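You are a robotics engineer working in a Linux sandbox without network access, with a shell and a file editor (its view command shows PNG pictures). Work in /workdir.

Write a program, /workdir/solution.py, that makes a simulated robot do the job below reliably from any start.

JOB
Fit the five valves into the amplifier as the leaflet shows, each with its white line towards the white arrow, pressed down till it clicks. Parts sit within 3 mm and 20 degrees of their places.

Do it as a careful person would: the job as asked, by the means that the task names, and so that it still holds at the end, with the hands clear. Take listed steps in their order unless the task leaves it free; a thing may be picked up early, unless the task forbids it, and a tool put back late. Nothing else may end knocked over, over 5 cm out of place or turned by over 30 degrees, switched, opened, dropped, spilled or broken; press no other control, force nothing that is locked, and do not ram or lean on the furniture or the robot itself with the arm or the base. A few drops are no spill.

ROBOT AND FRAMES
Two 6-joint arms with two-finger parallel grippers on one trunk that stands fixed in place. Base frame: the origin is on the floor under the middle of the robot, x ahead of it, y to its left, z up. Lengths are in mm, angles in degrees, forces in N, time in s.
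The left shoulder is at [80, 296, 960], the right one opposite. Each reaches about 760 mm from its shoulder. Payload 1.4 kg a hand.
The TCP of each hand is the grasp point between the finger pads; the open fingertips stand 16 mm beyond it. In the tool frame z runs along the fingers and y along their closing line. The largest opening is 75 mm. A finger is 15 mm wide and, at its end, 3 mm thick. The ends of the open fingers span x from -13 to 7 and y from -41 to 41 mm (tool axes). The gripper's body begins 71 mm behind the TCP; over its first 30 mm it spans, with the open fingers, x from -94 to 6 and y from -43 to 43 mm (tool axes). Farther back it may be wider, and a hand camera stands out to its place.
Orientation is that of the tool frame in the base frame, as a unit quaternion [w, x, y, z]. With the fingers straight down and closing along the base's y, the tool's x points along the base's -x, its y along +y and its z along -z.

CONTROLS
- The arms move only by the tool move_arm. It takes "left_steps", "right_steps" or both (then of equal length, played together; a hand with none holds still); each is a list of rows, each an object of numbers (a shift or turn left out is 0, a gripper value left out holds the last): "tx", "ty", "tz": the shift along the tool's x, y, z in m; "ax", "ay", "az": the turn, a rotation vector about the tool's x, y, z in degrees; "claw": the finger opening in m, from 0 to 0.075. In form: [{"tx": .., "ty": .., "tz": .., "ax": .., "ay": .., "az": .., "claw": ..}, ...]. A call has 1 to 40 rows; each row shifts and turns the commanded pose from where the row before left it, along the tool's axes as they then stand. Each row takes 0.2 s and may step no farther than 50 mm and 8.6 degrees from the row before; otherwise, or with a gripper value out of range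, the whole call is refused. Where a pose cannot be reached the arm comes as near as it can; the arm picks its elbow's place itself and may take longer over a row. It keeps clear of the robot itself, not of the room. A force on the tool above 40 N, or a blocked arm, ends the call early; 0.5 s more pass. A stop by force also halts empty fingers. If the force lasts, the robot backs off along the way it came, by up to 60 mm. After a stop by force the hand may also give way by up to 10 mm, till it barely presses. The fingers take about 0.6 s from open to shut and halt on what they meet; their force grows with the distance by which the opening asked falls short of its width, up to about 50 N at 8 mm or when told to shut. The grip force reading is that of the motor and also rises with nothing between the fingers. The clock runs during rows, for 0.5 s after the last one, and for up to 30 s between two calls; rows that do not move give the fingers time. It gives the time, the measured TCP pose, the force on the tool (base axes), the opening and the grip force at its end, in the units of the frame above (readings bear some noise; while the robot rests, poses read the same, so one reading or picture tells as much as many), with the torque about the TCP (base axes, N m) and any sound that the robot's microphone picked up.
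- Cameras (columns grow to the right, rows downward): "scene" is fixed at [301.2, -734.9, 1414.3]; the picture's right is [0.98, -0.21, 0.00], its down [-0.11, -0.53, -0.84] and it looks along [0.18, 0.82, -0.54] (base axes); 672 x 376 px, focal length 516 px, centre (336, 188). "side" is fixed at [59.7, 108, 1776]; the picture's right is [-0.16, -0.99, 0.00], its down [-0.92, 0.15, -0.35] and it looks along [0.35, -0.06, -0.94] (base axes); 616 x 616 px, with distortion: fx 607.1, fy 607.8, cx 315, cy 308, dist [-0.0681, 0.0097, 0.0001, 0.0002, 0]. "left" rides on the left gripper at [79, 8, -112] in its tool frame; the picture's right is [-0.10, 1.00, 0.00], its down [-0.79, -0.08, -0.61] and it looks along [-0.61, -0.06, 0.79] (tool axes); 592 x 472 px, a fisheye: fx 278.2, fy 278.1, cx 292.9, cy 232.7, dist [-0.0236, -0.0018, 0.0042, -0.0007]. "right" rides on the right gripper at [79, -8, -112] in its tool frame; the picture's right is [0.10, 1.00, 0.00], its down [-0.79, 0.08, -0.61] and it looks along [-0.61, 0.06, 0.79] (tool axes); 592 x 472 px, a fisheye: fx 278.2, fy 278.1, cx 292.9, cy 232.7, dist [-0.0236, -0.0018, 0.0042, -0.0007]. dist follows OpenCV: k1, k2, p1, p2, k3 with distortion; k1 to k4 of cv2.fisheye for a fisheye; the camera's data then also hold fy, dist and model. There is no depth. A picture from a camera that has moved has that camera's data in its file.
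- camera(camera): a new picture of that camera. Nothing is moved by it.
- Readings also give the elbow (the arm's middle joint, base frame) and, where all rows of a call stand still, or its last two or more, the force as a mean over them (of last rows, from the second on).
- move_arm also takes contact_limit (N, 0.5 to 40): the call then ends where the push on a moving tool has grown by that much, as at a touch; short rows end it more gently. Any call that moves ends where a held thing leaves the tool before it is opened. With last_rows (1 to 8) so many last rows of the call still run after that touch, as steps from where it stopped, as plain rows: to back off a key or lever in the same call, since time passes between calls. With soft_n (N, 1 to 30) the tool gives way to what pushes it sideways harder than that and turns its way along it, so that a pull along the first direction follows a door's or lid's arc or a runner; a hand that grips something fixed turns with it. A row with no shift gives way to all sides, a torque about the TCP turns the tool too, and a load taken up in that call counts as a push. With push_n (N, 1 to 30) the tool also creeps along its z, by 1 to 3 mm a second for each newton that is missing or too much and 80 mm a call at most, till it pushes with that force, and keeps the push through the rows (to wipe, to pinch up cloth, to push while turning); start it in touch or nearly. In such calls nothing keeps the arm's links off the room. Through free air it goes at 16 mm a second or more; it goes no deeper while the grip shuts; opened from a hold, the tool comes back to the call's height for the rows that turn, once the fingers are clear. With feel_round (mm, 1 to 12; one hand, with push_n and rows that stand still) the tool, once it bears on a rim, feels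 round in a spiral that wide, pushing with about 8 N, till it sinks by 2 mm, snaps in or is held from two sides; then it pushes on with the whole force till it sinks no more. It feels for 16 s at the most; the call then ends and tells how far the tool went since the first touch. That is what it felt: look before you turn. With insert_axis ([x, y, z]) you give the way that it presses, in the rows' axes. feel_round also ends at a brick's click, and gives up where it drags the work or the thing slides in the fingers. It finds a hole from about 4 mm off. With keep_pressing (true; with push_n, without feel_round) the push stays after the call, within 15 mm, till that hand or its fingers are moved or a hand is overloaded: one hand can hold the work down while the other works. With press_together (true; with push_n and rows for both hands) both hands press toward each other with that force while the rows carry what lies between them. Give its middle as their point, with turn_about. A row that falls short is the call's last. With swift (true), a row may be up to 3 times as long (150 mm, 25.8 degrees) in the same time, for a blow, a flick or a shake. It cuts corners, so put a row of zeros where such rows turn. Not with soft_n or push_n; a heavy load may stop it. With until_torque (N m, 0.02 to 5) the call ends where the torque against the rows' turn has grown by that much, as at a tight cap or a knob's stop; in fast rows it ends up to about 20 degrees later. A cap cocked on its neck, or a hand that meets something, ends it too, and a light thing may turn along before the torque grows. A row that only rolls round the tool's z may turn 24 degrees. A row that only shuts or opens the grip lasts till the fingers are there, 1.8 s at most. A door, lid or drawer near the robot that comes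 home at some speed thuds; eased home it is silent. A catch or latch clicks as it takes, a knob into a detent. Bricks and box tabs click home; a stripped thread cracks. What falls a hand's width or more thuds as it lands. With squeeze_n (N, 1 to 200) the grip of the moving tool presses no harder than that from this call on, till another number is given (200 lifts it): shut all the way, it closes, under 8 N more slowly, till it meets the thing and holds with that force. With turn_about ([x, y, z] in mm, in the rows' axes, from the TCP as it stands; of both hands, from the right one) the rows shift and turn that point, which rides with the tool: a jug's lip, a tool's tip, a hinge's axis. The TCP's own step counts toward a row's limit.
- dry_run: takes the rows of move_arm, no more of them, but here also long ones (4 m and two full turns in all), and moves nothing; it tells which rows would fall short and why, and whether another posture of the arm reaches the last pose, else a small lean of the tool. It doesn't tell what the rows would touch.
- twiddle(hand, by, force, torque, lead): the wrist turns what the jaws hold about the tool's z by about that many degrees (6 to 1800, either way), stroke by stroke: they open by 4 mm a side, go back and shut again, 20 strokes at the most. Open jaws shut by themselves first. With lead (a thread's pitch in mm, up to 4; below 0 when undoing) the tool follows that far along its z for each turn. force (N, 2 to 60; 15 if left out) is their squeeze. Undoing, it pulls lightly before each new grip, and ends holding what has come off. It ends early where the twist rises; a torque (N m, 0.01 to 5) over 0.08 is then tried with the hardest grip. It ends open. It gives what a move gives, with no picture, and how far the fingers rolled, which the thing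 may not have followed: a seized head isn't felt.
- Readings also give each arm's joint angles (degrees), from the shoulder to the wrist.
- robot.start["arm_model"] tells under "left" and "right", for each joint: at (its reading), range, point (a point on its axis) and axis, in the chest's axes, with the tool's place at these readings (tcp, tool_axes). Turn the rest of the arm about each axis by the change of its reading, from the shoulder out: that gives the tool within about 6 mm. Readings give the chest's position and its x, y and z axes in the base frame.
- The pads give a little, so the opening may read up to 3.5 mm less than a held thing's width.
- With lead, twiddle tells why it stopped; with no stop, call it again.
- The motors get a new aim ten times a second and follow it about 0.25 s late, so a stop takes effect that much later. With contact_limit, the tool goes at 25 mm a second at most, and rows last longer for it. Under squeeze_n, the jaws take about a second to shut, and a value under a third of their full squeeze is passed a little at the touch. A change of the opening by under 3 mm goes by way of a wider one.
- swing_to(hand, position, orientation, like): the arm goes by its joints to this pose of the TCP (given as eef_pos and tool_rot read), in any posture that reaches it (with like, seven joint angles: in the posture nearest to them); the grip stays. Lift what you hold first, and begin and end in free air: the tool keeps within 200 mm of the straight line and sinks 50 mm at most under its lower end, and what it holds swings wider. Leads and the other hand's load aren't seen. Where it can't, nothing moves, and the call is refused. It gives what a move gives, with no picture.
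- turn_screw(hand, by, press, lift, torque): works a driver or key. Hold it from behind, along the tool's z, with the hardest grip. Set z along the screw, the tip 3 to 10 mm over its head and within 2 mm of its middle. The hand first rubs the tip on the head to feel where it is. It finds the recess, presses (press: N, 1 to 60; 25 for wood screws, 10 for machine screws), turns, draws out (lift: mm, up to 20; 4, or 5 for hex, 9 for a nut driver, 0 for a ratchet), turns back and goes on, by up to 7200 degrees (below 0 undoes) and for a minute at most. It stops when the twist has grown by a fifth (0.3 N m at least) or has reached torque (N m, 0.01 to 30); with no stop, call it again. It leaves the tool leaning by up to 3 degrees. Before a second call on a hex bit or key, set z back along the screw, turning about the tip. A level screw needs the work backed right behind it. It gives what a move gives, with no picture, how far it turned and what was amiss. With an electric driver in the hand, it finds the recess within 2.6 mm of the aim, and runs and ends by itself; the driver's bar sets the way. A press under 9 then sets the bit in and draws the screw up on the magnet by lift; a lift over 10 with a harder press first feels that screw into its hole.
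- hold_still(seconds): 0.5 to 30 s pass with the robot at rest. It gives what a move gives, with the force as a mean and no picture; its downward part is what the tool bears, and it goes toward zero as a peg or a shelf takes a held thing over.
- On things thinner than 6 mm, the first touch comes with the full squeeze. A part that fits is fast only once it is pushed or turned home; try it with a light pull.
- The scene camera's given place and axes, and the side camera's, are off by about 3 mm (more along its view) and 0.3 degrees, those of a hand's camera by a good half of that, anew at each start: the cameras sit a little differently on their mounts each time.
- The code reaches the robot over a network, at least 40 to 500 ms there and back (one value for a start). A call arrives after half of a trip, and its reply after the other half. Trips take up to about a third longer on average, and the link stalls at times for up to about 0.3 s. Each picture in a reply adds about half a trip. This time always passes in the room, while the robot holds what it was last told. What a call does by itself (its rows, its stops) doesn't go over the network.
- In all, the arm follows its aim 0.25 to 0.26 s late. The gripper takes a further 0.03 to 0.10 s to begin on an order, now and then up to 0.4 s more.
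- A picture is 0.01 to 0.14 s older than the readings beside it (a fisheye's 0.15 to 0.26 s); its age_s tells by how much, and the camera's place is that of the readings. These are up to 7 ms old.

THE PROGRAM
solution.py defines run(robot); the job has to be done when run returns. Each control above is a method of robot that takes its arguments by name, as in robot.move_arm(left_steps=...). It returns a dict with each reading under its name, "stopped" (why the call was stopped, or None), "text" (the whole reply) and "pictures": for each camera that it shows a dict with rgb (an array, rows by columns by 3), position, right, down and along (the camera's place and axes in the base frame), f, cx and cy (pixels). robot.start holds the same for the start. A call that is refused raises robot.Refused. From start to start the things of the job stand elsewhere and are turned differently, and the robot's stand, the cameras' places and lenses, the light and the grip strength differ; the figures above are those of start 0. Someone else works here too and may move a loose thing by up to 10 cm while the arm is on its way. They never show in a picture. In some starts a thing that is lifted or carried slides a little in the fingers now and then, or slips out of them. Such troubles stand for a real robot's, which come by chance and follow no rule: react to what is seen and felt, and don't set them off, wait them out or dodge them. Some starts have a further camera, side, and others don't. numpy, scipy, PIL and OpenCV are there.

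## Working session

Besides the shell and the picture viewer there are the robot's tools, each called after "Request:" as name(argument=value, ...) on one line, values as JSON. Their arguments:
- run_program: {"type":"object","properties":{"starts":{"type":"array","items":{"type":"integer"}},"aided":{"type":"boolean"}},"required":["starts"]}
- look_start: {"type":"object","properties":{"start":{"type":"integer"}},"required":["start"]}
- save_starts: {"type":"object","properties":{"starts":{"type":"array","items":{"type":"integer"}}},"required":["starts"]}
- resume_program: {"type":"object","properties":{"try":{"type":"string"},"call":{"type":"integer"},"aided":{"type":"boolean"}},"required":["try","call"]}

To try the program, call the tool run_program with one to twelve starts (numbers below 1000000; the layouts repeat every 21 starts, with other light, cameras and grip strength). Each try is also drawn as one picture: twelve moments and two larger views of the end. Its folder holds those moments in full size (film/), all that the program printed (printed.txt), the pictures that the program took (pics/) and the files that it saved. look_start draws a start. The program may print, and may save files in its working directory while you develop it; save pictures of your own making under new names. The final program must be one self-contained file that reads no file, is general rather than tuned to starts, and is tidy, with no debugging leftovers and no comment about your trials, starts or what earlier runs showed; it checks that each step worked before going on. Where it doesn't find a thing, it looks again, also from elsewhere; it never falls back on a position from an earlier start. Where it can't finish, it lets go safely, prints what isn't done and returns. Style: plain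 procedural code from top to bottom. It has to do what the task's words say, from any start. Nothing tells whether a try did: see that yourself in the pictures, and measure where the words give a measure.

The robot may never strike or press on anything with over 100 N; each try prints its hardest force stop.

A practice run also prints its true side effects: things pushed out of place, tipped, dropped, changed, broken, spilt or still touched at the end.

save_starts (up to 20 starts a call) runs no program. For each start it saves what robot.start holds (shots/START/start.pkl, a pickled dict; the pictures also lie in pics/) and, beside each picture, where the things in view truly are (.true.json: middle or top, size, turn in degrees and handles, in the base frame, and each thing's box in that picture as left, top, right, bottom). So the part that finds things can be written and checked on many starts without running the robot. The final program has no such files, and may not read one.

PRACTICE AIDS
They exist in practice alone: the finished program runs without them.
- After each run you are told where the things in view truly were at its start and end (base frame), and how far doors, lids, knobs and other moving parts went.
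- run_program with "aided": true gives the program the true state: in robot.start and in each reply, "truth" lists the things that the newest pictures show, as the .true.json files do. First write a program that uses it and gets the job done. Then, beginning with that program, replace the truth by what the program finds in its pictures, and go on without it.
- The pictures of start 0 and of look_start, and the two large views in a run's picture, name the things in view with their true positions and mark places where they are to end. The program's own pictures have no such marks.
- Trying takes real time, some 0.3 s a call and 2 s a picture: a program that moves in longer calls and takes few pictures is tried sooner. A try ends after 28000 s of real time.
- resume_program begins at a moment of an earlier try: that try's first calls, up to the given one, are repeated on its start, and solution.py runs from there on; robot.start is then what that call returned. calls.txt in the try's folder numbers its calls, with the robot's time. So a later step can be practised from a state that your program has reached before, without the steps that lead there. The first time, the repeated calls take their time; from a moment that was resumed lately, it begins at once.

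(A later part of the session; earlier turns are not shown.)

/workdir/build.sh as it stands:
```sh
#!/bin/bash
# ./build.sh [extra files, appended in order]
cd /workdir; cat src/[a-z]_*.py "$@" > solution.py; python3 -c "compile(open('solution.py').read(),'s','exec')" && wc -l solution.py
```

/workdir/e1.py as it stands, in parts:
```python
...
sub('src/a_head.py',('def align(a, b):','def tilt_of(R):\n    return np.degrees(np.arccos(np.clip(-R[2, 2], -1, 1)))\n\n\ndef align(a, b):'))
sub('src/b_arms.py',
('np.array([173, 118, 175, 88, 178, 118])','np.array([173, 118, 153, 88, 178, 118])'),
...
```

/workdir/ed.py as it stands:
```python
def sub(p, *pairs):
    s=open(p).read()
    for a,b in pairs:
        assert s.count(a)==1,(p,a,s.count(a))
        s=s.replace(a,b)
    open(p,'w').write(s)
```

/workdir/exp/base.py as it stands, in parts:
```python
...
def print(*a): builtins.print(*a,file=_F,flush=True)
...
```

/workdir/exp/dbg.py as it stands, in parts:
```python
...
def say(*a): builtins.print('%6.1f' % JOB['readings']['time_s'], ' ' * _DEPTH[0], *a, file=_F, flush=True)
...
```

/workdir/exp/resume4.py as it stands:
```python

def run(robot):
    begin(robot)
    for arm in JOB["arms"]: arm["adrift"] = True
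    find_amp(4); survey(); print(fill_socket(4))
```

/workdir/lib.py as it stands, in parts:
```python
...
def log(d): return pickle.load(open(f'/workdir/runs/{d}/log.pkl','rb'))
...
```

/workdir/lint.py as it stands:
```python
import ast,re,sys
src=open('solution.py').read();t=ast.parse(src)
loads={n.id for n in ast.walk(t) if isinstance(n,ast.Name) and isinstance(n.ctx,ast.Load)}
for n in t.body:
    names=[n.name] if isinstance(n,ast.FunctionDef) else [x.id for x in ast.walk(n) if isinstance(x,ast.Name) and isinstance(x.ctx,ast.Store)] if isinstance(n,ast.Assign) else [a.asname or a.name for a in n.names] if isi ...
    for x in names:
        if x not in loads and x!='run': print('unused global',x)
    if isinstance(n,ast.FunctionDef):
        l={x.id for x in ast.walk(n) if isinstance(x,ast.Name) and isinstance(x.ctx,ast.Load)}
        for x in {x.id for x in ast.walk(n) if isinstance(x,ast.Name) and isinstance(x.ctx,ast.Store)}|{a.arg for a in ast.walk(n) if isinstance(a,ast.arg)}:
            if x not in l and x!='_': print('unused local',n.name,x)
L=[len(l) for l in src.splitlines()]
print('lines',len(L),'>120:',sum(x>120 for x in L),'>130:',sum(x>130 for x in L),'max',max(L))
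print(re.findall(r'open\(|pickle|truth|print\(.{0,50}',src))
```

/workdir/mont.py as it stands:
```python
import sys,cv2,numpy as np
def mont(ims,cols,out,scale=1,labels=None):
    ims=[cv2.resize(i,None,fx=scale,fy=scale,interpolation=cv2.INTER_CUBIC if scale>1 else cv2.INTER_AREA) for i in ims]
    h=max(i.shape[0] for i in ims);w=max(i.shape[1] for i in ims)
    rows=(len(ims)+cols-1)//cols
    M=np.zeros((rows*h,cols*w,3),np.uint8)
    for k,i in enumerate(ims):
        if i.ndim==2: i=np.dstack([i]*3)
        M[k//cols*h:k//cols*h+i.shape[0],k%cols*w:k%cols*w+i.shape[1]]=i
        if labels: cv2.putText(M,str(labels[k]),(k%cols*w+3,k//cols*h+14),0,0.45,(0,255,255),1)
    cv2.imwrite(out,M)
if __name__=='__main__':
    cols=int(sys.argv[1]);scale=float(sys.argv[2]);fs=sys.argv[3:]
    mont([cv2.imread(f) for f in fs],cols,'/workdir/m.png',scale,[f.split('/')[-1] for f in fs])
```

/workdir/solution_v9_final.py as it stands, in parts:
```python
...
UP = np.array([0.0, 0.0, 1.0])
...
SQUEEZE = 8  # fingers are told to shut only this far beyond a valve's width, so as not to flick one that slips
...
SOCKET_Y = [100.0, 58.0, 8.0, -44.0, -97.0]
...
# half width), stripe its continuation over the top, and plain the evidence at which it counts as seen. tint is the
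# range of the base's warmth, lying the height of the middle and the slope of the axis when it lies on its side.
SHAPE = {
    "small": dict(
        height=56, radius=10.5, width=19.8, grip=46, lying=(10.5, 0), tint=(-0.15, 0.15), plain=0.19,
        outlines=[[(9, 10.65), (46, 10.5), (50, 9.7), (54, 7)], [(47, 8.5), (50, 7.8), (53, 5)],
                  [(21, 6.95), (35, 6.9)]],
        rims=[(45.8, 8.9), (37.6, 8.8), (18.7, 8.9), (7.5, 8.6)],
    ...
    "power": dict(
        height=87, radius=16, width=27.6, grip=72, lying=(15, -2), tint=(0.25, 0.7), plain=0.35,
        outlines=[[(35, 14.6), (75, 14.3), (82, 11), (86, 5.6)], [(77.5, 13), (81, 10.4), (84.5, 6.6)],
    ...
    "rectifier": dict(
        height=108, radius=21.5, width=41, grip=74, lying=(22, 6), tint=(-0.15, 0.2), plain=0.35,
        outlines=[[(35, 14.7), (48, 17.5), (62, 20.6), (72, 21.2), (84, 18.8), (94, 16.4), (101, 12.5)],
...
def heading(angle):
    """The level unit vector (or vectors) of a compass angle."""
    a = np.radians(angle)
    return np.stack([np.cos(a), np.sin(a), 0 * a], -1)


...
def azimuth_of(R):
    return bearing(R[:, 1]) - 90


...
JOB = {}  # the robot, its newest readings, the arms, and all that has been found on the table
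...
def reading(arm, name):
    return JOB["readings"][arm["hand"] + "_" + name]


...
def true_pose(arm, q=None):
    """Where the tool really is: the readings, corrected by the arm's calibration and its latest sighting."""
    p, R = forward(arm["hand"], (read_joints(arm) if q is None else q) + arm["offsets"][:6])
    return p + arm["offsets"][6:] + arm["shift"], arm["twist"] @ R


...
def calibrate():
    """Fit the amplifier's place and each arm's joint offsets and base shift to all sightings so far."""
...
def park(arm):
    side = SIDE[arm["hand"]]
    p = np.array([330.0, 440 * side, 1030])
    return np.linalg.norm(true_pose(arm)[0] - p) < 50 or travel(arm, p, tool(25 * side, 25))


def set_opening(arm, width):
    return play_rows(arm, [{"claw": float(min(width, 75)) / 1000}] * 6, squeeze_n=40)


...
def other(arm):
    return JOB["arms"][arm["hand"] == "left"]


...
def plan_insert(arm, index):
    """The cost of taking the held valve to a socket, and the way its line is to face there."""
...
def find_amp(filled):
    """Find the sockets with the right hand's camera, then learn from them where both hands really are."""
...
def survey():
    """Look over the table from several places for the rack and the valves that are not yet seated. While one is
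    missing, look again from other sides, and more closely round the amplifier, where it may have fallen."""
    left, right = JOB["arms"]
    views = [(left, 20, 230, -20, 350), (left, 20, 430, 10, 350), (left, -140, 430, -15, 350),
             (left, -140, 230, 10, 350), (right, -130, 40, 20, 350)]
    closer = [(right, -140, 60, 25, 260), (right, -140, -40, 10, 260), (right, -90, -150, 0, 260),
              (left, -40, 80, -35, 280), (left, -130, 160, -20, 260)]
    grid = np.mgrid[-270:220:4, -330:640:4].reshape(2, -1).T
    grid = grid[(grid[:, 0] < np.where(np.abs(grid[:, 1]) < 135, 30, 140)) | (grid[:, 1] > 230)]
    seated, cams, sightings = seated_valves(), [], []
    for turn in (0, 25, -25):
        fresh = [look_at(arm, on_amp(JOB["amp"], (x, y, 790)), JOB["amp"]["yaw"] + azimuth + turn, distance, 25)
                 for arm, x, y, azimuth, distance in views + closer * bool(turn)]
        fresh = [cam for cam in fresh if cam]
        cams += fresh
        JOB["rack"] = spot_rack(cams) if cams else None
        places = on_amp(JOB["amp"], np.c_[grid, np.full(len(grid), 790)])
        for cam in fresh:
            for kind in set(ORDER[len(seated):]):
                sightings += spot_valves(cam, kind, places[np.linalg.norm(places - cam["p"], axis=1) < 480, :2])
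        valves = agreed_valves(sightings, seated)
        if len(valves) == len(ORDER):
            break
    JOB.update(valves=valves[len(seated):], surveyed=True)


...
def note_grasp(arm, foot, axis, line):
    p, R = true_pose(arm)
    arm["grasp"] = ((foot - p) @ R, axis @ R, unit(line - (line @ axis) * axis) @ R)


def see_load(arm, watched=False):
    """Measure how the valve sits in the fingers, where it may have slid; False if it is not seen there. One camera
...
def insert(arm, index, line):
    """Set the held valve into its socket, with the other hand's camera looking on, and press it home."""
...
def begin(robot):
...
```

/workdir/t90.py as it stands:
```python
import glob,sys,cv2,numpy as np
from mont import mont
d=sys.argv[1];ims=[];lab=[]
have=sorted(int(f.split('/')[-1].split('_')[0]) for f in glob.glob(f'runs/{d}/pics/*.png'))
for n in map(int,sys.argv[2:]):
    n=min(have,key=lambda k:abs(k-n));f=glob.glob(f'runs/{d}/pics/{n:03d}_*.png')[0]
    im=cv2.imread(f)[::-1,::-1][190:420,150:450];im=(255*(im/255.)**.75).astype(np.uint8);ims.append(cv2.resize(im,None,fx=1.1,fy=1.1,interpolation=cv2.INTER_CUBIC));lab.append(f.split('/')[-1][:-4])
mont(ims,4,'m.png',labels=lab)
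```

View /workdir/m_291.png

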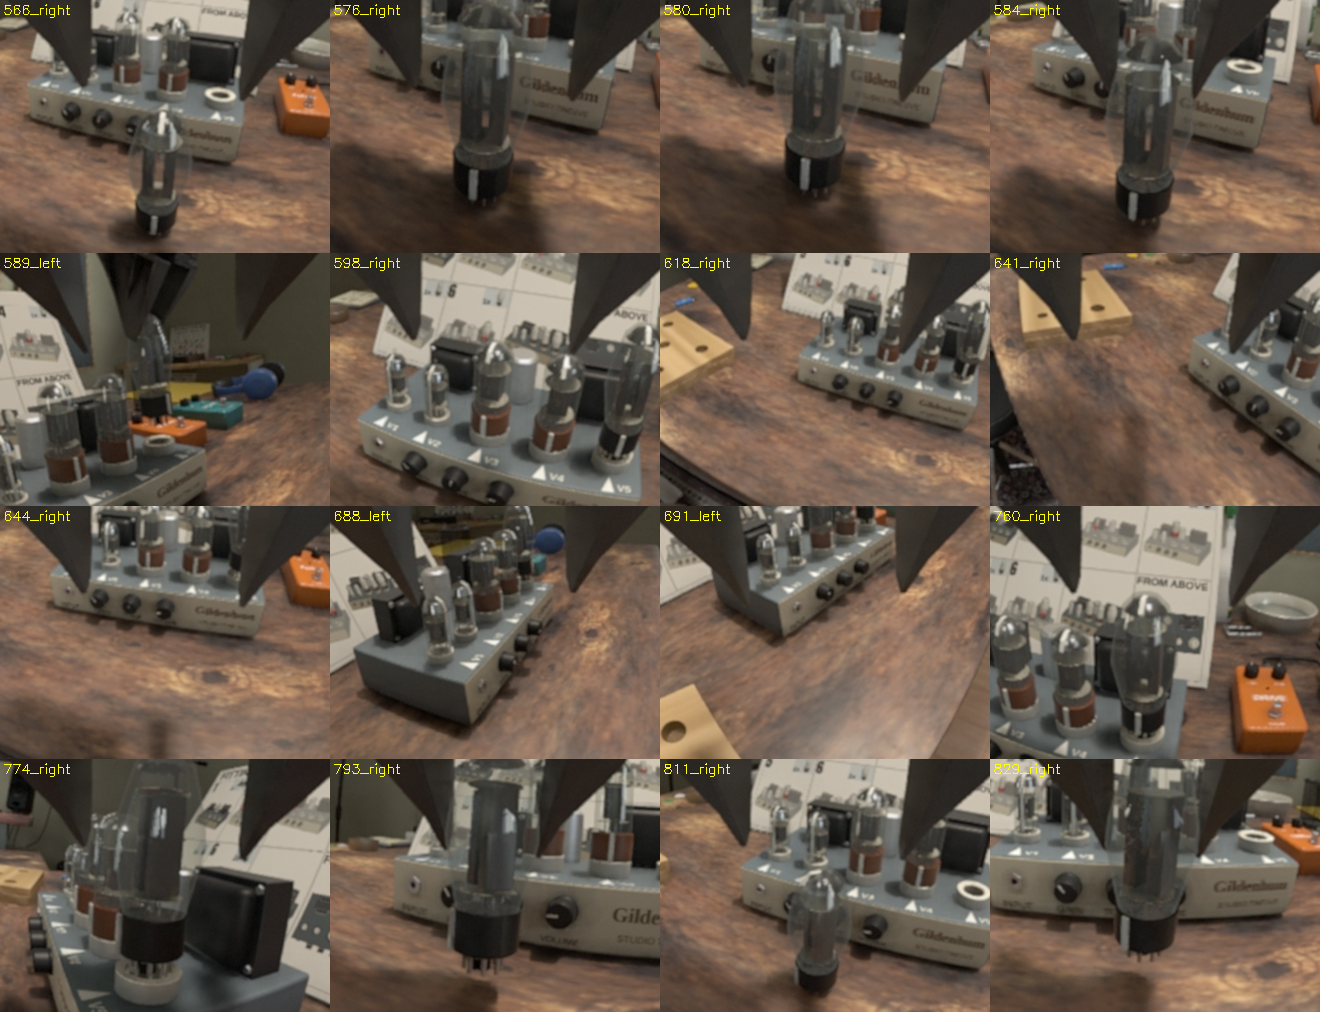

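```bash
cd /workdir; python3 t90.py 038_start277 113 119 160 174 && cp m.png m_a.png; python3 t90.py 038_start276 372 400 432 470 && python3 -c "
import cv2,numpy as np
cv2.imwrite('m.png',np.vstack([cv2.imread('m_a.png'),cv2.imread('m.png')]))"; awk '$2>565 && $2<730 {printf "%s", substr($4,1,1)}' runs/038_start276/calls.txt; echo; awk '$2>912 && $2<950' runs/038_start291/calls.txt | tr '\n' ';'
```

```text
mcccmmccmmccmccmmmmmmccmccccmccmccmmccmccmmmmmmccmmmccmccmccmccmccmccmmccmccmccmccmmccmmccmccmccmccmccmmccmccmmccmccmccmccmmccmccmmmmmmccmmmmmc
526 913.3 s move_arm;527 913.4 s camera;528 916.5 s move_arm;529 918.8 s move_arm;530 920.6 s move_arm;531 920.8 s camera;532 923.8 s move_arm;533 929.3 s move_arm;534 930.6 s move_arm;535 937.5 s move_arm;536 937.6 s camera;537 939.8 s move_arm;538 941.6 s move_arm;539 945.2 s move_arm;540 947.3 s move_arm;541 949.4 s move_arm;
```

View /workdir/m.png

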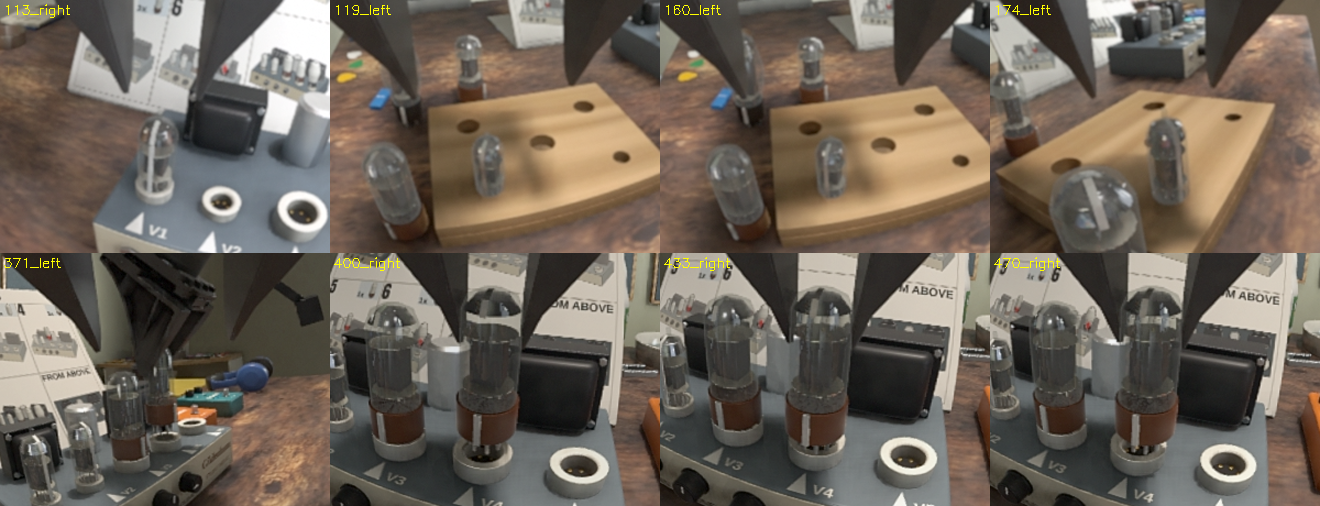

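```bash
cd /workdir && grep -n "holding(" src/*.py | cut -c1-150; sed -n '/^def agreed_valves/,/^def /p' solution.py; sed -n '/^def let_go/,/^def pick_up/p' solution.py; grep -n "SQUEEZE" src/*.py | cut -c1-60
```

```text
src/f_see.py:179:def holding(arm):
src/f_see.py:197:    if not holding(arm):
src/g_act.py:60:    if not (holding(arm) and rise(arm, 12, pace=3) and rise(arm, 20)):
src/g_act.py:78:        if not (holding(arm) and glide(arm, *carry_pose(arm, foot + gap * UP, axis, line), tries=2)):
src/g_act.py:128:    if holding(arm) and entered and min(axis[2], seen @ line) > 0.98:
src/g_act.py:217:    if holding(arm):
src/g_act.py:221:    if holding(arm):
src/g_act.py:229:            if holding(arm) and not put_down(arm, spot + lift * UP, axis, line):
def agreed_valves(sightings, known):
    """Add to the known valves those on which the sightings from several places agree best."""
    def support(a):
        alike = [b for b in sightings if b["kind"] == a["kind"] and a["axis"] @ b["axis"] > 0.9
                 and np.linalg.norm(middle(a) - middle(b)) < 22]
        votes = sum(b["score"] - (0.28 if standing(a) else 0.32) for b in alike) + 0.1 * a["score"]
        return votes * (0.7 if a["kind"] == "small" else 1)

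    valves = list(known)
    while True:
        sightings = [s for s in sightings if sum(v["kind"] == s["kind"] for v in valves) < ORDER.count(s["kind"])
                     and not any(sight_gap(s["eye"], v, middle(s)) < 5 or np.linalg.norm(middle(v) - middle(s)) < 28
                                 for v in valves)]
        best = max(sightings, key=support, default=None)
        if best is None or support(best) < 0.13:
            return valves
        valves.append(dict(kind=best["kind"], foot=best["foot"], axis=best["axis"],
                           line=None, hints=0, sure=False, seated=False))


def spot_rack(cams):
def let_go(arm, opening):
    """Open the fingers and rise clear of the valve."""
    shape, arm["load"] = SHAPE[arm["load"]["kind"]], None
    set_opening(arm, opening)
    rise(arm, 35 + shape["height"] - shape["grip"], pace=6)


def pick_up(arm, valve, attitude):
src/a_head.py:15:SQUEEZE = 8  # fingers are told to shut onl
src/f_see.py:180:    return arm["load"] is not None and read
src/g_act.py:58:    set_opening(arm, shape["width"] - SQUEEZ
```

```bash
cd /workdir && sed -i 's/holding(arm)/keep_hold(arm)/g' src/f_see.py src/g_act.py && python3 - <<'E'
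from ed import sub
sub('src/f_see.py',('''def keep_hold(arm):
    return arm["load"] is not None and reading(arm, "gripper_width") > SHAPE[arm["load"]["kind"]]["width"] - SQUEEZE + 2
''','''def keep_hold(arm):
    """Whether the fingers still halt on their valve. If it has slid down to a narrower neck, they shut further."""
    if arm["load"] is None:
        return False
    tightest = SHAPE[arm["load"]["kind"]]["neck"] - SQUEEZE
    if arm["opening"] > tightest and reading(arm, "gripper_width") < arm["opening"] + SQUEEZE / 2:
        set_opening(arm, tightest)
    return reading(arm, "gripper_width") > arm["opening"] + 2
'''),
('''    closer = [(right, -140, 60, 25, 260), (right, -140, -40, 10, 260), (right, -90, -150, 0, 260),
              (left, -40, 80, -35, 280), (left, -130, 160, -20, 260)]
''','''    closer = [(right, -140, 60, 25, 260), (right, -140, -40, 10, 260), (right, -90, -150, 0, 260),
              (right, 70, SOCKET_Y[JOB["amp"]["filled"]], 10, 350),
              (left, -40, 80, -35, 280), (left, -130, 160, -20, 260)]
'''),
('more closely round the amplifier, where','more closely on and round the amplifier, where'))
sub('src/b_arms.py',('''def set_opening(arm, width):
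''','''def set_opening(arm, width):
    arm["opening"] = width
'''))
sub('src/a_head.py',('width=19.8, ','width=19.8, neck=19.8, '),('width=27.6, ','width=27.6, neck=27.6, '),('width=41, ','width=41, neck=32, '),
("slope of the axis when it lies on its side.\n","slope of the axis when it lies on its side.\n# width is the fingers' opening at the height of the grip, and neck just below the dome.\n"))
E
cat > exp/resume_held.py <<'E'

def run(robot):
    begin(robot)
    for arm in JOB["arms"]: arm["adrift"] = True
    p, R = true_pose(arm)
    valve = dict(kind="rectifier", foot=p - 74 * UP, axis=UP, line=heading(azimuth_of(R) + 158), hints=0, sure=True, seated=False)
    note_grasp(arm, valve["foot"], UP, valve["line"]); arm.update(load=valve, opening=33); JOB["valves"] = [valve]
    say('width', reading(arm, "gripper_width"), keep_hold(arm), reading(arm, "gripper_width"), arm["opening"])
    find_amp(4); see_load(arm); see_load(arm); calibrate()
    cost, arrow = plan_insert(arm, 4)
    park(other(arm))
    print(cost, insert(arm, 4, arrow))
E
./build.sh && python3 lint.py | head -1 && ./build.sh exp/resume_held.py exp/dbg.py
```

```text
1534 solution.py
lines 1534 >120: 0 >130: 0 max 120
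1644 solution.py
```

Request:
resume_program(try="038_start291", call=530, aided=true)

```text
start 291: the program ran to its end; ended at 1035 s after 73 calls; force stops 0; side effects: none; picture: runs/039_start291/film.png
truly, at the start (base frame, mm): small preamp valve middle [474.0, 148.0, 809.0], turned -76.0 degrees; small preamp valve middle [494.0, 256.0, 809.0], turned -131.0 degrees; brown based power valve middle [488.0, 318.0, 804.0], turned 48.0 degrees; brown based power valve middle [593.0, 64.0, 803.0], turned 34.0 degrees; tall rectifier valve middle [481.0, 39.0, 814.0], turned 129.0 degrees; mouse button middle [235.0, 616.0, 794.0], slid to -0.0 (shut 0.0, open 1.0); computer mouse middle [247.0, 593.0, 783.0], turned 8.0 degrees; scroll wheel middle [247.0, 629.0, 786.0], turned to 0.0 degrees (shut 0.0, open 360.0); forward arrow key middle [115.0, 564.0, 769.0], slid to -0.0 (shut 0.0, open 2.0); second shift key middle [107.0, 582.0, 770.0], slid to -0.0 (shut 0.0, open 2.0); down arrow key middle [97.0, 563.0, 769.0], slid to -0.0 (shut 0.0, open 2.0); enter key middle [101.0, 600.0, 772.0], slid to -0.0 (shut 0.0, open 2.0); back arrow key middle [79.0, 561.0, 769.0], slid to -0.0 (shut 0.0, open 2.0); hash key middle [106.0, 618.0, 773.0], slid to -0.0 (shut 0.0, open 2.0); up arrow key middle [82.0, 580.0, 770.0], slid to -0.0 (shut 0.0, open 2.0); menu key middle [60.0, 560.0, 769.0], slid to -0.0 (shut 0.0, open 2.0)
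truly, at the end (base frame, mm): small preamp valve middle [627.0, -50.0, 841.0], turned -91.0 degrees; small preamp valve middle [627.0, -92.0, 841.0], turned -89.0 degrees; brown based power valve middle [627.0, -194.0, 857.0], turned -89.0 degrees; brown based power valve middle [627.0, -142.0, 857.0], turned -90.0 degrees; tall rectifier valve middle [627.0, -247.0, 867.0], turned -90.0 degrees; valve amplifier middle [650.0, -150.0, 815.0], turned -90.0 degrees; drive pedal footswitch middle [694.0, -365.0, 806.0], slid to -0.0 (shut 0.0, open 2.0); drive gain knob middle [766.0, -348.0, 803.0], turned to 135.0 degrees (shut 0.0, open 270.0); drive pedal middle [730.0, -365.0, 778.0], turned -90.0 degrees; drive tone knob middle [766.0, -382.0, 803.0], turned to 135.0 degrees (shut 0.0, open 270.0); patch lead plug middle [799.0, -381.0, 778.0], turned -90.0 degrees; echo pedal footswitch middle [694.0, -485.0, 806.0], slid to -0.0 (shut 0.0, open 2.0); echo time knob middle [766.0, -468.0, 803.0], turned to 135.0 degrees (shut 0.0, open 270.0); amplifier leaflet middle [875.0, -90.0, 893.0], turned -90.0 degrees; echo pedal middle [730.0, -485.0, 778.0], turned -90.0 degrees; echo mix knob middle [766.0, -502.0, 803.0], turned to 135.0 degrees (shut 0.0, open 270.0)
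truly, parts that move: mouse button slides from 0 (shut) to 1 (open) mm: -0 at the start, -0 to -0 on the way, -0 at the end; scroll wheel turns from 0 (shut) to 360 (open) degrees: 0 at the start, 0 to 0 on the way, 0 at the end; forward arrow key slides from 0 (shut) to 2 (open) mm: -0 at the start, -0 to -0 on the way, -0 at the end; second shift key slides from 0 (shut) to 2 (open) mm: -0 at the start, -0 to -0 on the way, -0 at the end; down arrow key slides from 0 (shut) to 2 (open) mm: -0 at the start, -0 to -0 on the way, -0 at the end; enter key slides from 0 (shut) to 2 (open) mm: -0 at the start, -0 to -0 on the way, -0 at the end; back arrow key slides from 0 (shut) to 2 (open) mm: -0 at the start, -0 to -0 on the way, -0 at the end; hash key slides from 0 (shut) to 2 (open) mm: -0 at the start, -0 to -0 on the way, -0 at the end
4.001368134375747 True
```

```bash
cd /workdir && cut -c1-165 runs/039_start291/log.txt | grep -v " pic \|TEXT" | head -30; ./build.sh exp/resume4.py exp/dbg.py
```

```text
 920.6  width 37.2 True 37.2 33
 920.6  find_amp 4
 965.6  load [-53.5 101.5   9.4] ax [2.3 2.9] ln -2 [0.2, 0.45] g [59.2 -0.2 80.8] w 34.5 err [-2.2 -0.3  0.5] tilt 5 z 830 dyaw -1
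 965.6  load [-53.5 101.8   9.5] ax [2.4 2.5] ln -2 [0.48, 0.48] g [59.2  0.1 80.7] w 34.5 err [-2.2 -0.4  0.6] tilt 5 z 830 dyaw -1
 965.6  plan_insert right 4
 965.6  plan_insert -> [4.0, '[-1.  0.  0.]']
 973.9  insert right 4 [-1.  0.  0.]
 986.9   land right [ 619.8 -251.7  824.2] [-1.  0.  0.]
 986.9    load [-4.5 -6.6 10.4] ax [4.2 1.8] ln -2 [0.5, 0.5, 0.42] g [63.6  0.  86.3] w 31.8 err [ 3.  -0.1 -1.6] tilt 3 z 835 dyaw 0
 992.8    load [-3.3  2.3  6.1] ax [0.4 0.1] ln -0 [0.53, 0.53] g [63.6 -0.1 85.8] w 31.8 err [ 1.2 -0.7 -0.7] tilt 2 z 830 dyaw 0
 996.8    load [ 1.5  1.9 11.9] ax [-0.9 -0. ] ln -0 [0.55, 0.56, 0.44] g [63.5  0.1 86.4] w 31.8 err [ 1.8 -0.2 -0.9] tilt 2 z 836 dyaw 0
1001.1    load [-0.8  1.4  7.1] ax [0.4 0.1] ln -0 [0.55, 0.56, 0.44] g [63.4  0.2 86.3] w 31.8 err [ 1.8 -0.7 -0.7] tilt 2 z 832 dyaw 0
1004.6    load [-2.4  1.6 -1.3] ax [-0.6 -0. ] ln 0 [0.48, 0.49, 0.43] g [63.5  0.1 86.4] w 31.8 err [ 1.3  0.4 -1.1] tilt 2 z 823 dyaw 0
1008.1    load [-0.7  1.1  7.1] ax [-0.3 -0.1] ln 0 [0.54, 0.56, 0.42] g [63.4  0.1 86.5] w 31.8 err [ 2.2 -0.1 -1.7] tilt 2 z 832 dyaw 0
1011.7    load [-2.1  0.8 -2.1] ax [-0.4 -0.1] ln 0 [0.47, 0.48, 0.43] g [63.5  0.1 86.6] w 31.8 err [ 0.7 -0.5 -0.9] tilt 2 z 822 dyaw 0
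1011.7   press_home right [ 619.8 -251.7  824.2] [-1.  0.  0.]
1014.7    press 1 bend 1 [-2.6  0.7 -2.5] [ 0.1 -0.3  0. ] [-9.6, 0.2, -2.6]
1016.1    press 3 bend 3 [-2.7  0.4 -3.5] [-0.  -0.2 -0. ] [-9.0, -0.1, -0.1]
1017.5    press 5 bend 6 [-3.1  0.1 -5.1] [-0.1  0.  -0.1] [-2.8, -0.1, 3.9]
1019.0    press 7 bend 8 [-2.9  0.1 -7.7] [-0.1  0.1 -0.1] [0.0, -0.1, 7.4]
1020.6    press 9 bend 11 [-2.9 -0.9 -9.6] [-0.1  0.3 -0.2] [-2.9, 0.6, 9.3]
1022.0    press 4 bend 5 [-2.1 -0.6 -7.8] [-0.1  0.  -0.1] [-8.5, 0.2, 3.1]
1022.0    load [-1.6  0.2 -6.9] ax [-0.4  0. ] ln 0 [0.45, 0.46, 0.42] g [63.4  0.1 86.7] w 31.9 err [ 0.3  0.1 -0.7] tilt 2 z 817 dyaw 0
1025.1    press 11 bend 13 [ -3.   -0.4 -10.1] [-0.2  0.3 -0. ] [-6.6, -0.4, 9.2]
1025.1    STOP stopped in row 6 (right hand): the arm was blocked; the commanded pose is now the measured one
1025.1    HEARD snap
1027.4    press 24 bend 0 [ -0.    1.5 -12.7] [ 0.  -0.1  0.1] [1.2, 0.2, 3.3]
1028.9   let_go right 43.9
1034.6   sits_home right ('rectifier', array([ 619.8, -251.7,  812.8]))
1034.6   sits_home -> True
1637 solution.py
```

Request:
resume_program(try="038_start291", call=540, aided=true)

```text
start 291: the program ran to its end; ended at 1960 s after 473 calls; force stops 0; side effects: valve rect broken; picture: runs/040_start291/film.png
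truly, at the start (base frame, mm): small preamp valve middle [474.0, 148.0, 809.0], turned -76.0 degrees; small preamp valve middle [494.0, 256.0, 809.0], turned -131.0 degrees; brown based power valve middle [488.0, 318.0, 804.0], turned 48.0 degrees; brown based power valve middle [593.0, 64.0, 803.0], turned 34.0 degrees; tall rectifier valve middle [481.0, 39.0, 814.0], turned 129.0 degrees; mouse button middle [235.0, 616.0, 794.0], slid to -0.0 (shut 0.0, open 1.0); computer mouse middle [247.0, 593.0, 783.0], turned 8.0 degrees; scroll wheel middle [247.0, 629.0, 786.0], turned to 0.0 degrees (shut 0.0, open 360.0); forward arrow key middle [115.0, 564.0, 769.0], slid to -0.0 (shut 0.0, open 2.0); second shift key middle [107.0, 582.0, 770.0], slid to -0.0 (shut 0.0, open 2.0); down arrow key middle [97.0, 563.0, 769.0], slid to -0.0 (shut 0.0, open 2.0); enter key middle [101.0, 600.0, 772.0], slid to -0.0 (shut 0.0, open 2.0); back arrow key middle [79.0, 561.0, 769.0], slid to -0.0 (shut 0.0, open 2.0); hash key middle [106.0, 618.0, 773.0], slid to -0.0 (shut 0.0, open 2.0); up arrow key middle [82.0, 580.0, 770.0], slid to -0.0 (shut 0.0, open 2.0); menu key middle [60.0, 560.0, 769.0], slid to -0.0 (shut 0.0, open 2.0)
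truly, at the end (base frame, mm): small preamp valve middle [627.0, -50.0, 841.0], turned -91.0 degrees; small preamp valve middle [627.0, -92.0, 841.0], turned -89.0 degrees; brown based power valve middle [627.0, -194.0, 857.0], turned -89.0 degrees; brown based power valve middle [627.0, -142.0, 857.0], turned -90.0 degrees; tall rectifier valve middle [7669.0, 7447.0, -59962.0], turned -30.0 degrees; valve rack middle [529.0, 196.0, 774.0], turned -101.0 degrees; valve amplifier middle [650.0, -150.0, 815.0], turned -90.0 degrees; memory stick middle [695.0, 335.0, 764.0], turned 70.0 degrees; amplifier leaflet middle [875.0, -90.0, 893.0], turned -90.0 degrees; echo pedal footswitch middle [694.0, -485.0, 806.0], slid to -0.0 (shut 0.0, open 2.0); drive pedal footswitch middle [694.0, -365.0, 806.0], slid to -0.0 (shut 0.0, open 2.0)
truly, parts that move: mouse button slides from 0 (shut) to 1 (open) mm: -0 at the start, -0 to -0 on the way, -0 at the end; scroll wheel turns from 0 (shut) to 360 (open) degrees: 0 at the start, 0 to 0 on the way, 0 at the end; forward arrow key slides from 0 (shut) to 2 (open) mm: -0 at the start, -0 to -0 on the way, -0 at the end; second shift key slides from 0 (shut) to 2 (open) mm: -0 at the start, -0 to -0 on the way, -0 at the end; down arrow key slides from 0 (shut) to 2 (open) mm: -0 at the start, -0 to -0 on the way, -0 at the end; enter key slides from 0 (shut) to 2 (open) mm: -0 at the start, -0 to -0 on the way, -0 at the end; back arrow key slides from 0 (shut) to 2 (open) mm: -0 at the start, -0 to -0 on the way, -0 at the end; hash key slides from 0 (shut) to 2 (open) mm: -0 at the start, -0 to -0 on the way, -0 at the end
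False
```

```bash
cd /workdir; cut -c1-165 runs/040_start291/log.txt | head -14; cut -c1-165 runs/040_start291/log.txt | grep -v " pic \|TEXT" | head -30; python3 - <<'E'
from lib import *
last=None
for r in log('040_start291'):
    t=[(t['centre'],t['tilt']) for t in r['truth'] if t['name'].startswith('tall')]
    if t!=last and r['n']<60: print(r['n'],r['t'],r['hand'],t)
    last=t
E
```

```text
 947.5  find_amp 4
 947.5   TEXT move_arm stops so far: 2
 961.8   pic 0 r [478.1 -97.9 981.3] reg60 q0.63 s1.00 [-4.9 29.8  2.1] [-2.7 -1.2 -3. ]
 967.3   pic 1 r [ 557.4 -158.9  920.6] reg60 q0.63 s1.00 [-0.2  1.3  1. ] [-0.3 -0.1 -0.1]
 972.3   pic 2 r [ 562.8 -142.5  948.1] reg35 q0.66 s1.00 [ 0.7 -1.9 -1.4] [-0.1  0.3 -0. ]
 986.6   pic 3 l [530.9 -58.4 942.4] reg60 q0.63 s1.00 [ -0.1 -11.7   3.2] [ 1.3 -0.9 -0.6]
 991.2   pic 4 l [577.3 -31.9 905.6] reg60 q0.57 s0.88 [0.4 3.4 1.4] [0.6 0.4 0.6]
 995.9   pic 5 l [522.3 -79.2 921.5] reg35 q0.65 s1.00 [-0.6 -1.4 -3. ] [ 0.3 -0.2 -0.3]
 995.9  survey
1000.5   pic 6 l [533.6 121.5 977.8] 
1004.0   pic 7 l [527.9 253.3 973.2] 
1008.4   pic 8 l [393.7 307.  991. ] 
1013.7   pic 9 l [384.1  62.6 990.8] 
1026.2   pic 10 r [ 398.7 -149.   990.6] 
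 947.5  find_amp 4
 995.9  survey
1105.1  VALVES [('re', [627.0, -250.0, 862.0], 's')] {'xy': array([528., 194.]), 'yaw': -12}
1105.1  fill_socket 4
1105.1   advance ('rectifier', array([ 627.3, -250.6,  808.5])) 4
1105.1    inspect right ('rectifier', array([ 627.3, -250.6,  808.5])) 5.0
1132.7     SEE FAILED re [ 627.3 -250.6  808.5] [-0.1  0.7] [0.17] False err [-7112.5 -7628.3 60824.5] tilt 27 z -60022 dyaw ?
1136.5     SEE FAILED re [ 627.3 -250.6  808.5] [-0.1  0.7] [0.18] False err [-7112.5 -7628.3 60824.5] tilt 27 z -60022 dyaw ?
1141.1     SEE FAILED re [ 627.3 -250.6  808.5] [-0.1  0.7] [0.12] False err [-7112.5 -7628.3 60824.5] tilt 27 z -60022 dyaw ?
1141.1    inspect -> False
1141.1   advance -> False
1141.1   free_hand left
1143.6   free_hand right
1145.4   amp_in_place
1148.8   survey
1264.6   VALVES [('re', [629.0, -250.0, 863.0], 's')] {'xy': array([532., 194.]), 'yaw': -10}
1264.6   advance ('rectifier', array([ 629. , -250.1,  809.2])) 4
1264.6    inspect right ('rectifier', array([ 629. , -250.1,  809.2])) 5.0
1290.0     SEE FAILED re [ 629.  -250.1  809.2] [0.1 0.2] [0.17] False err [-7051.7 -7685.2 60825.2] tilt 27 z -60022 dyaw ?
1294.0     SEE FAILED re [ 629.  -250.1  809.2] [0.1 0.2] [0.15] False err [-7077.5 -7659.  60825.2] tilt 27 z -60022 dyaw ?
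1298.4     SEE FAILED re [ 629.  -250.1  809.2] [0.1 0.2] [0.16] False err [-7060.3 -7675.4 60825.2] tilt 27 z -60022 dyaw ?
1298.4    inspect -> False
1298.4   advance -> False
1298.4   free_hand left
1300.8   free_hand right
1302.7   amp_in_place
1306.3   survey
1499.9   VALVES [] {'xy': array([532., 194.]), 'yaw': -12}
1499.9   free_hand left
1513.6   free_hand right
0 961.8 right [([7669.0, 7447.0, -59962.0], 27)]
```

```bash
cd /workdir && awk '$1>534 && $1<547' runs/038_start291/calls.txt | tr '\n' ';'; echo; awk '$2>945 && $2<963' runs/040_start291/calls.txt | tr '\n' ';'; ls runs/040_start291/film; ls runs/040_start291/pics | head -12; python3 - <<'E'
from lib import *
L=log('040_start291')
ims=[cv2.imdecode(L[i]['png'],1)[::-1,::-1,::-1][150:420,130:500].copy() for i in (0,1,5)]
mont(ims,3,'m.png',labels=['%d %.0fs'%(i,L[i]['t']) for i in (0,1,5)])
E
```

```text
535 937.5 s move_arm;536 937.6 s camera;537 939.8 s move_arm;538 941.6 s move_arm;539 945.2 s move_arm;540 947.3 s move_arm;541 949.4 s move_arm;542 955.2 s move_arm;543 956.0 s move_arm;544 959.7 s move_arm;545 959.8 s camera;546 962.1 s move_arm;
539 945.5 s move_arm;540 947.5 s move_arm;541 949.1 s move_arm;542 950.0 s swing_to;543 955.9 s move_arm;544 956.9 s move_arm;545 957.8 s swing_to;546 961.8 s move_arm;547 962.0 s camera;00_919s.png
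01_967s.png
02_1075s.png
03_1133s.png
04_1193s.png
05_1327s.png
06_1397s.png
07_1550s.png
08_1634s.png
09_1721s.png
10_1910s.png
11_1960s.png
1002_right.json
1002_right.png
1007_left.json
1007_left.png
1010_left.json
1010_left.png
1014_left.json
1014_left.png
1017_left.json
1017_left.png
1022_right.json
1022_right.png
```

View /workdir/m.png

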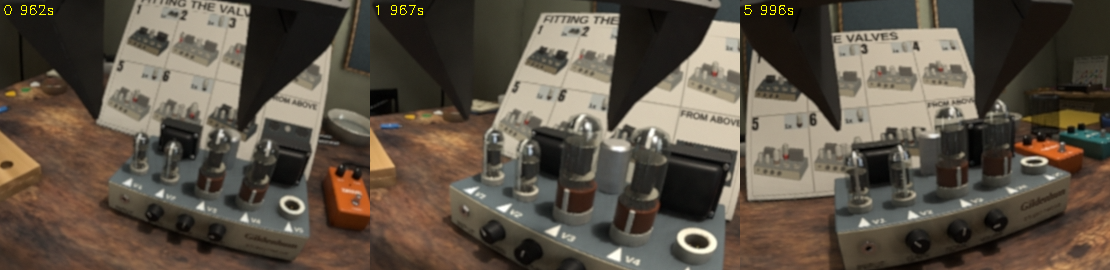

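```bash
cd /workdir && python3 - <<'E'
from ed import sub
sub('src/f_see.py',('''              (right, 70, SOCKET_Y[JOB["amp"]["filled"]], 10, 350),
''',''),('more closely on and round the amplifier','more closely round the amplifier'))
E
diff -r src src_v9 | grep -c '^<'
cat > solution.py <<'E'
def run(robot):
    r = robot.camera(camera="left")
    print([(t["centre"], t["tilt"]) for t in r["truth"] if t["name"].startswith("tall")])
E
```

```text
20
```

Request:
resume_program(try="038_start291", call=540, aided=true)

```text
start 291: the program ran to its end; ended at 948 s after 1 calls; force stops 0; side effects: valve rect broken; picture: runs/041_start291/film.png
truly, at the start (base frame, mm): small preamp valve middle [474.0, 148.0, 809.0], turned -76.0 degrees; small preamp valve middle [494.0, 256.0, 809.0], turned -131.0 degrees; brown based power valve middle [488.0, 318.0, 804.0], turned 48.0 degrees; brown based power valve middle [593.0, 64.0, 803.0], turned 34.0 degrees; tall rectifier valve middle [481.0, 39.0, 814.0], turned 129.0 degrees; mouse button middle [235.0, 616.0, 794.0], slid to -0.0 (shut 0.0, open 1.0); computer mouse middle [247.0, 593.0, 783.0], turned 8.0 degrees; scroll wheel middle [247.0, 629.0, 786.0], turned to 0.0 degrees (shut 0.0, open 360.0); forward arrow key middle [115.0, 564.0, 769.0], slid to -0.0 (shut 0.0, open 2.0); second shift key middle [107.0, 582.0, 770.0], slid to -0.0 (shut 0.0, open 2.0); down arrow key middle [97.0, 563.0, 769.0], slid to -0.0 (shut 0.0, open 2.0); enter key middle [101.0, 600.0, 772.0], slid to -0.0 (shut 0.0, open 2.0); back arrow key middle [79.0, 561.0, 769.0], slid to -0.0 (shut 0.0, open 2.0); hash key middle [106.0, 618.0, 773.0], slid to -0.0 (shut 0.0, open 2.0); up arrow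 key middle [82.0, 580.0, 770.0], slid to -0.0 (shut 0.0, open 2.0); menu key middle [60.0, 560.0, 769.0], slid to -0.0 (shut 0.0, open 2.0)
truly, at the end (base frame, mm): small preamp valve middle [627.0, -50.0, 841.0], turned -91.0 degrees; small preamp valve middle [627.0, -92.0, 841.0], turned -89.0 degrees; brown based power valve middle [627.0, -194.0, 857.0], turned -89.0 degrees; brown based power valve middle [627.0, -142.0, 857.0], turned -90.0 degrees; tall rectifier valve middle [7669.0, 7447.0, -59962.0], turned -30.0 degrees; valve amplifier middle [650.0, -150.0, 815.0], turned -90.0 degrees; drive pedal footswitch middle [694.0, -365.0, 806.0], slid to -0.0 (shut 0.0, open 2.0); drive gain knob middle [766.0, -348.0, 803.0], turned to 135.0 degrees (shut 0.0, open 270.0); drive pedal middle [730.0, -365.0, 778.0], turned -90.0 degrees; drive tone knob middle [766.0, -382.0, 803.0], turned to 135.0 degrees (shut 0.0, open 270.0); echo pedal footswitch middle [694.0, -485.0, 806.0], slid to -0.0 (shut 0.0, open 2.0); patch lead plug middle [799.0, -381.0, 778.0], turned -90.0 degrees; echo time knob middle [766.0, -468.0, 803.0], turned to 135.0 degrees (shut 0.0, open 270.0); amplifier leaflet middle [875.0, -90.0, 893.0], turned -90.0 degrees; echo pedal middle [730.0, -485.0, 778.0], turned -90.0 degrees; echo mix knob middle [766.0, -502.0, 803.0], turned to 135.0 degrees (shut 0.0, open 270.0)
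truly, parts that move: mouse button slides from 0 (shut) to 1 (open) mm: -0 at the start, -0 to -0 on the way, -0 at the end; scroll wheel turns from 0 (shut) to 360 (open) degrees: 0 at the start, 0 to 0 on the way, 0 at the end; forward arrow key slides from 0 (shut) to 2 (open) mm: -0 at the start, -0 to -0 on the way, -0 at the end; second shift key slides from 0 (shut) to 2 (open) mm: -0 at the start, -0 to -0 on the way, -0 at the end; down arrow key slides from 0 (shut) to 2 (open) mm: -0 at the start, -0 to -0 on the way, -0 at the end; enter key slides from 0 (shut) to 2 (open) mm: -0 at the start, -0 to -0 on the way, -0 at the end; back arrow key slides from 0 (shut) to 2 (open) mm: -0 at the start, -0 to -0 on the way, -0 at the end; hash key slides from 0 (shut) to 2 (open) mm: -0 at the start, -0 to -0 on the way, -0 at the end
[([7669.0, 7447.0, -59962.0], 27)]
```

```bash
cd /workdir && ./build.sh && python3 lint.py && cp solution.py solution_v10_final.py && rm -rf src_v10 && cp -r src src_v10 && diff solution_v9_final.py solution.py | grep '^>' | cut -c1-125
```

```text
1533 solution.py
lines 1533 >120: 0 >130: 0 max 120
['print("Not done: the amplifier\'s sockets were not found,', 'print("Not done: no valve is fitted in", ", ".join(f"V{i', 'print("All five valves have clicked home.")']
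> # width is the fingers' opening at the height of the grip, and neck just below the dome.
>         height=56, radius=10.5, width=19.8, neck=19.8, grip=46, lying=(10.5, 0), tint=(-0.15, 0.15), plain=0.19,
>         height=87, radius=16, width=27.6, neck=27.6, grip=72, lying=(15, -2), tint=(0.25, 0.7), plain=0.35,
>         height=108, radius=21.5, width=41, neck=32, grip=74, lying=(22, 6), tint=(-0.15, 0.2), plain=0.35,
>     arm["opening"] = width
> def keep_hold(arm):
>     """Whether the fingers still halt on their valve. If it has slid down to a narrower neck, they shut further."""
>     if arm["load"] is None:
>         return False
>     tightest = SHAPE[arm["load"]["kind"]]["neck"] - SQUEEZE
>     if arm["opening"] > tightest and reading(arm, "gripper_width") < arm["opening"] + SQUEEZE / 2:
>         set_opening(arm, tightest)
>     return reading(arm, "gripper_width") > arm["opening"] + 2
>     if not keep_hold(arm):
>     if not (keep_hold(arm) and rise(arm, 12, pace=3) and rise(arm, 20)):
>         if not (keep_hold(arm) and glide(arm, *carry_pose(arm, foot + gap * UP, axis, line), tries=2)):
>     if keep_hold(arm) and entered and min(axis[2], seen @ line) > 0.98:
>     if keep_hold(arm):
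>     if keep_hold(arm):
>             if keep_hold(arm) and not put_down(arm, spot + lift * UP, axis, line):
```

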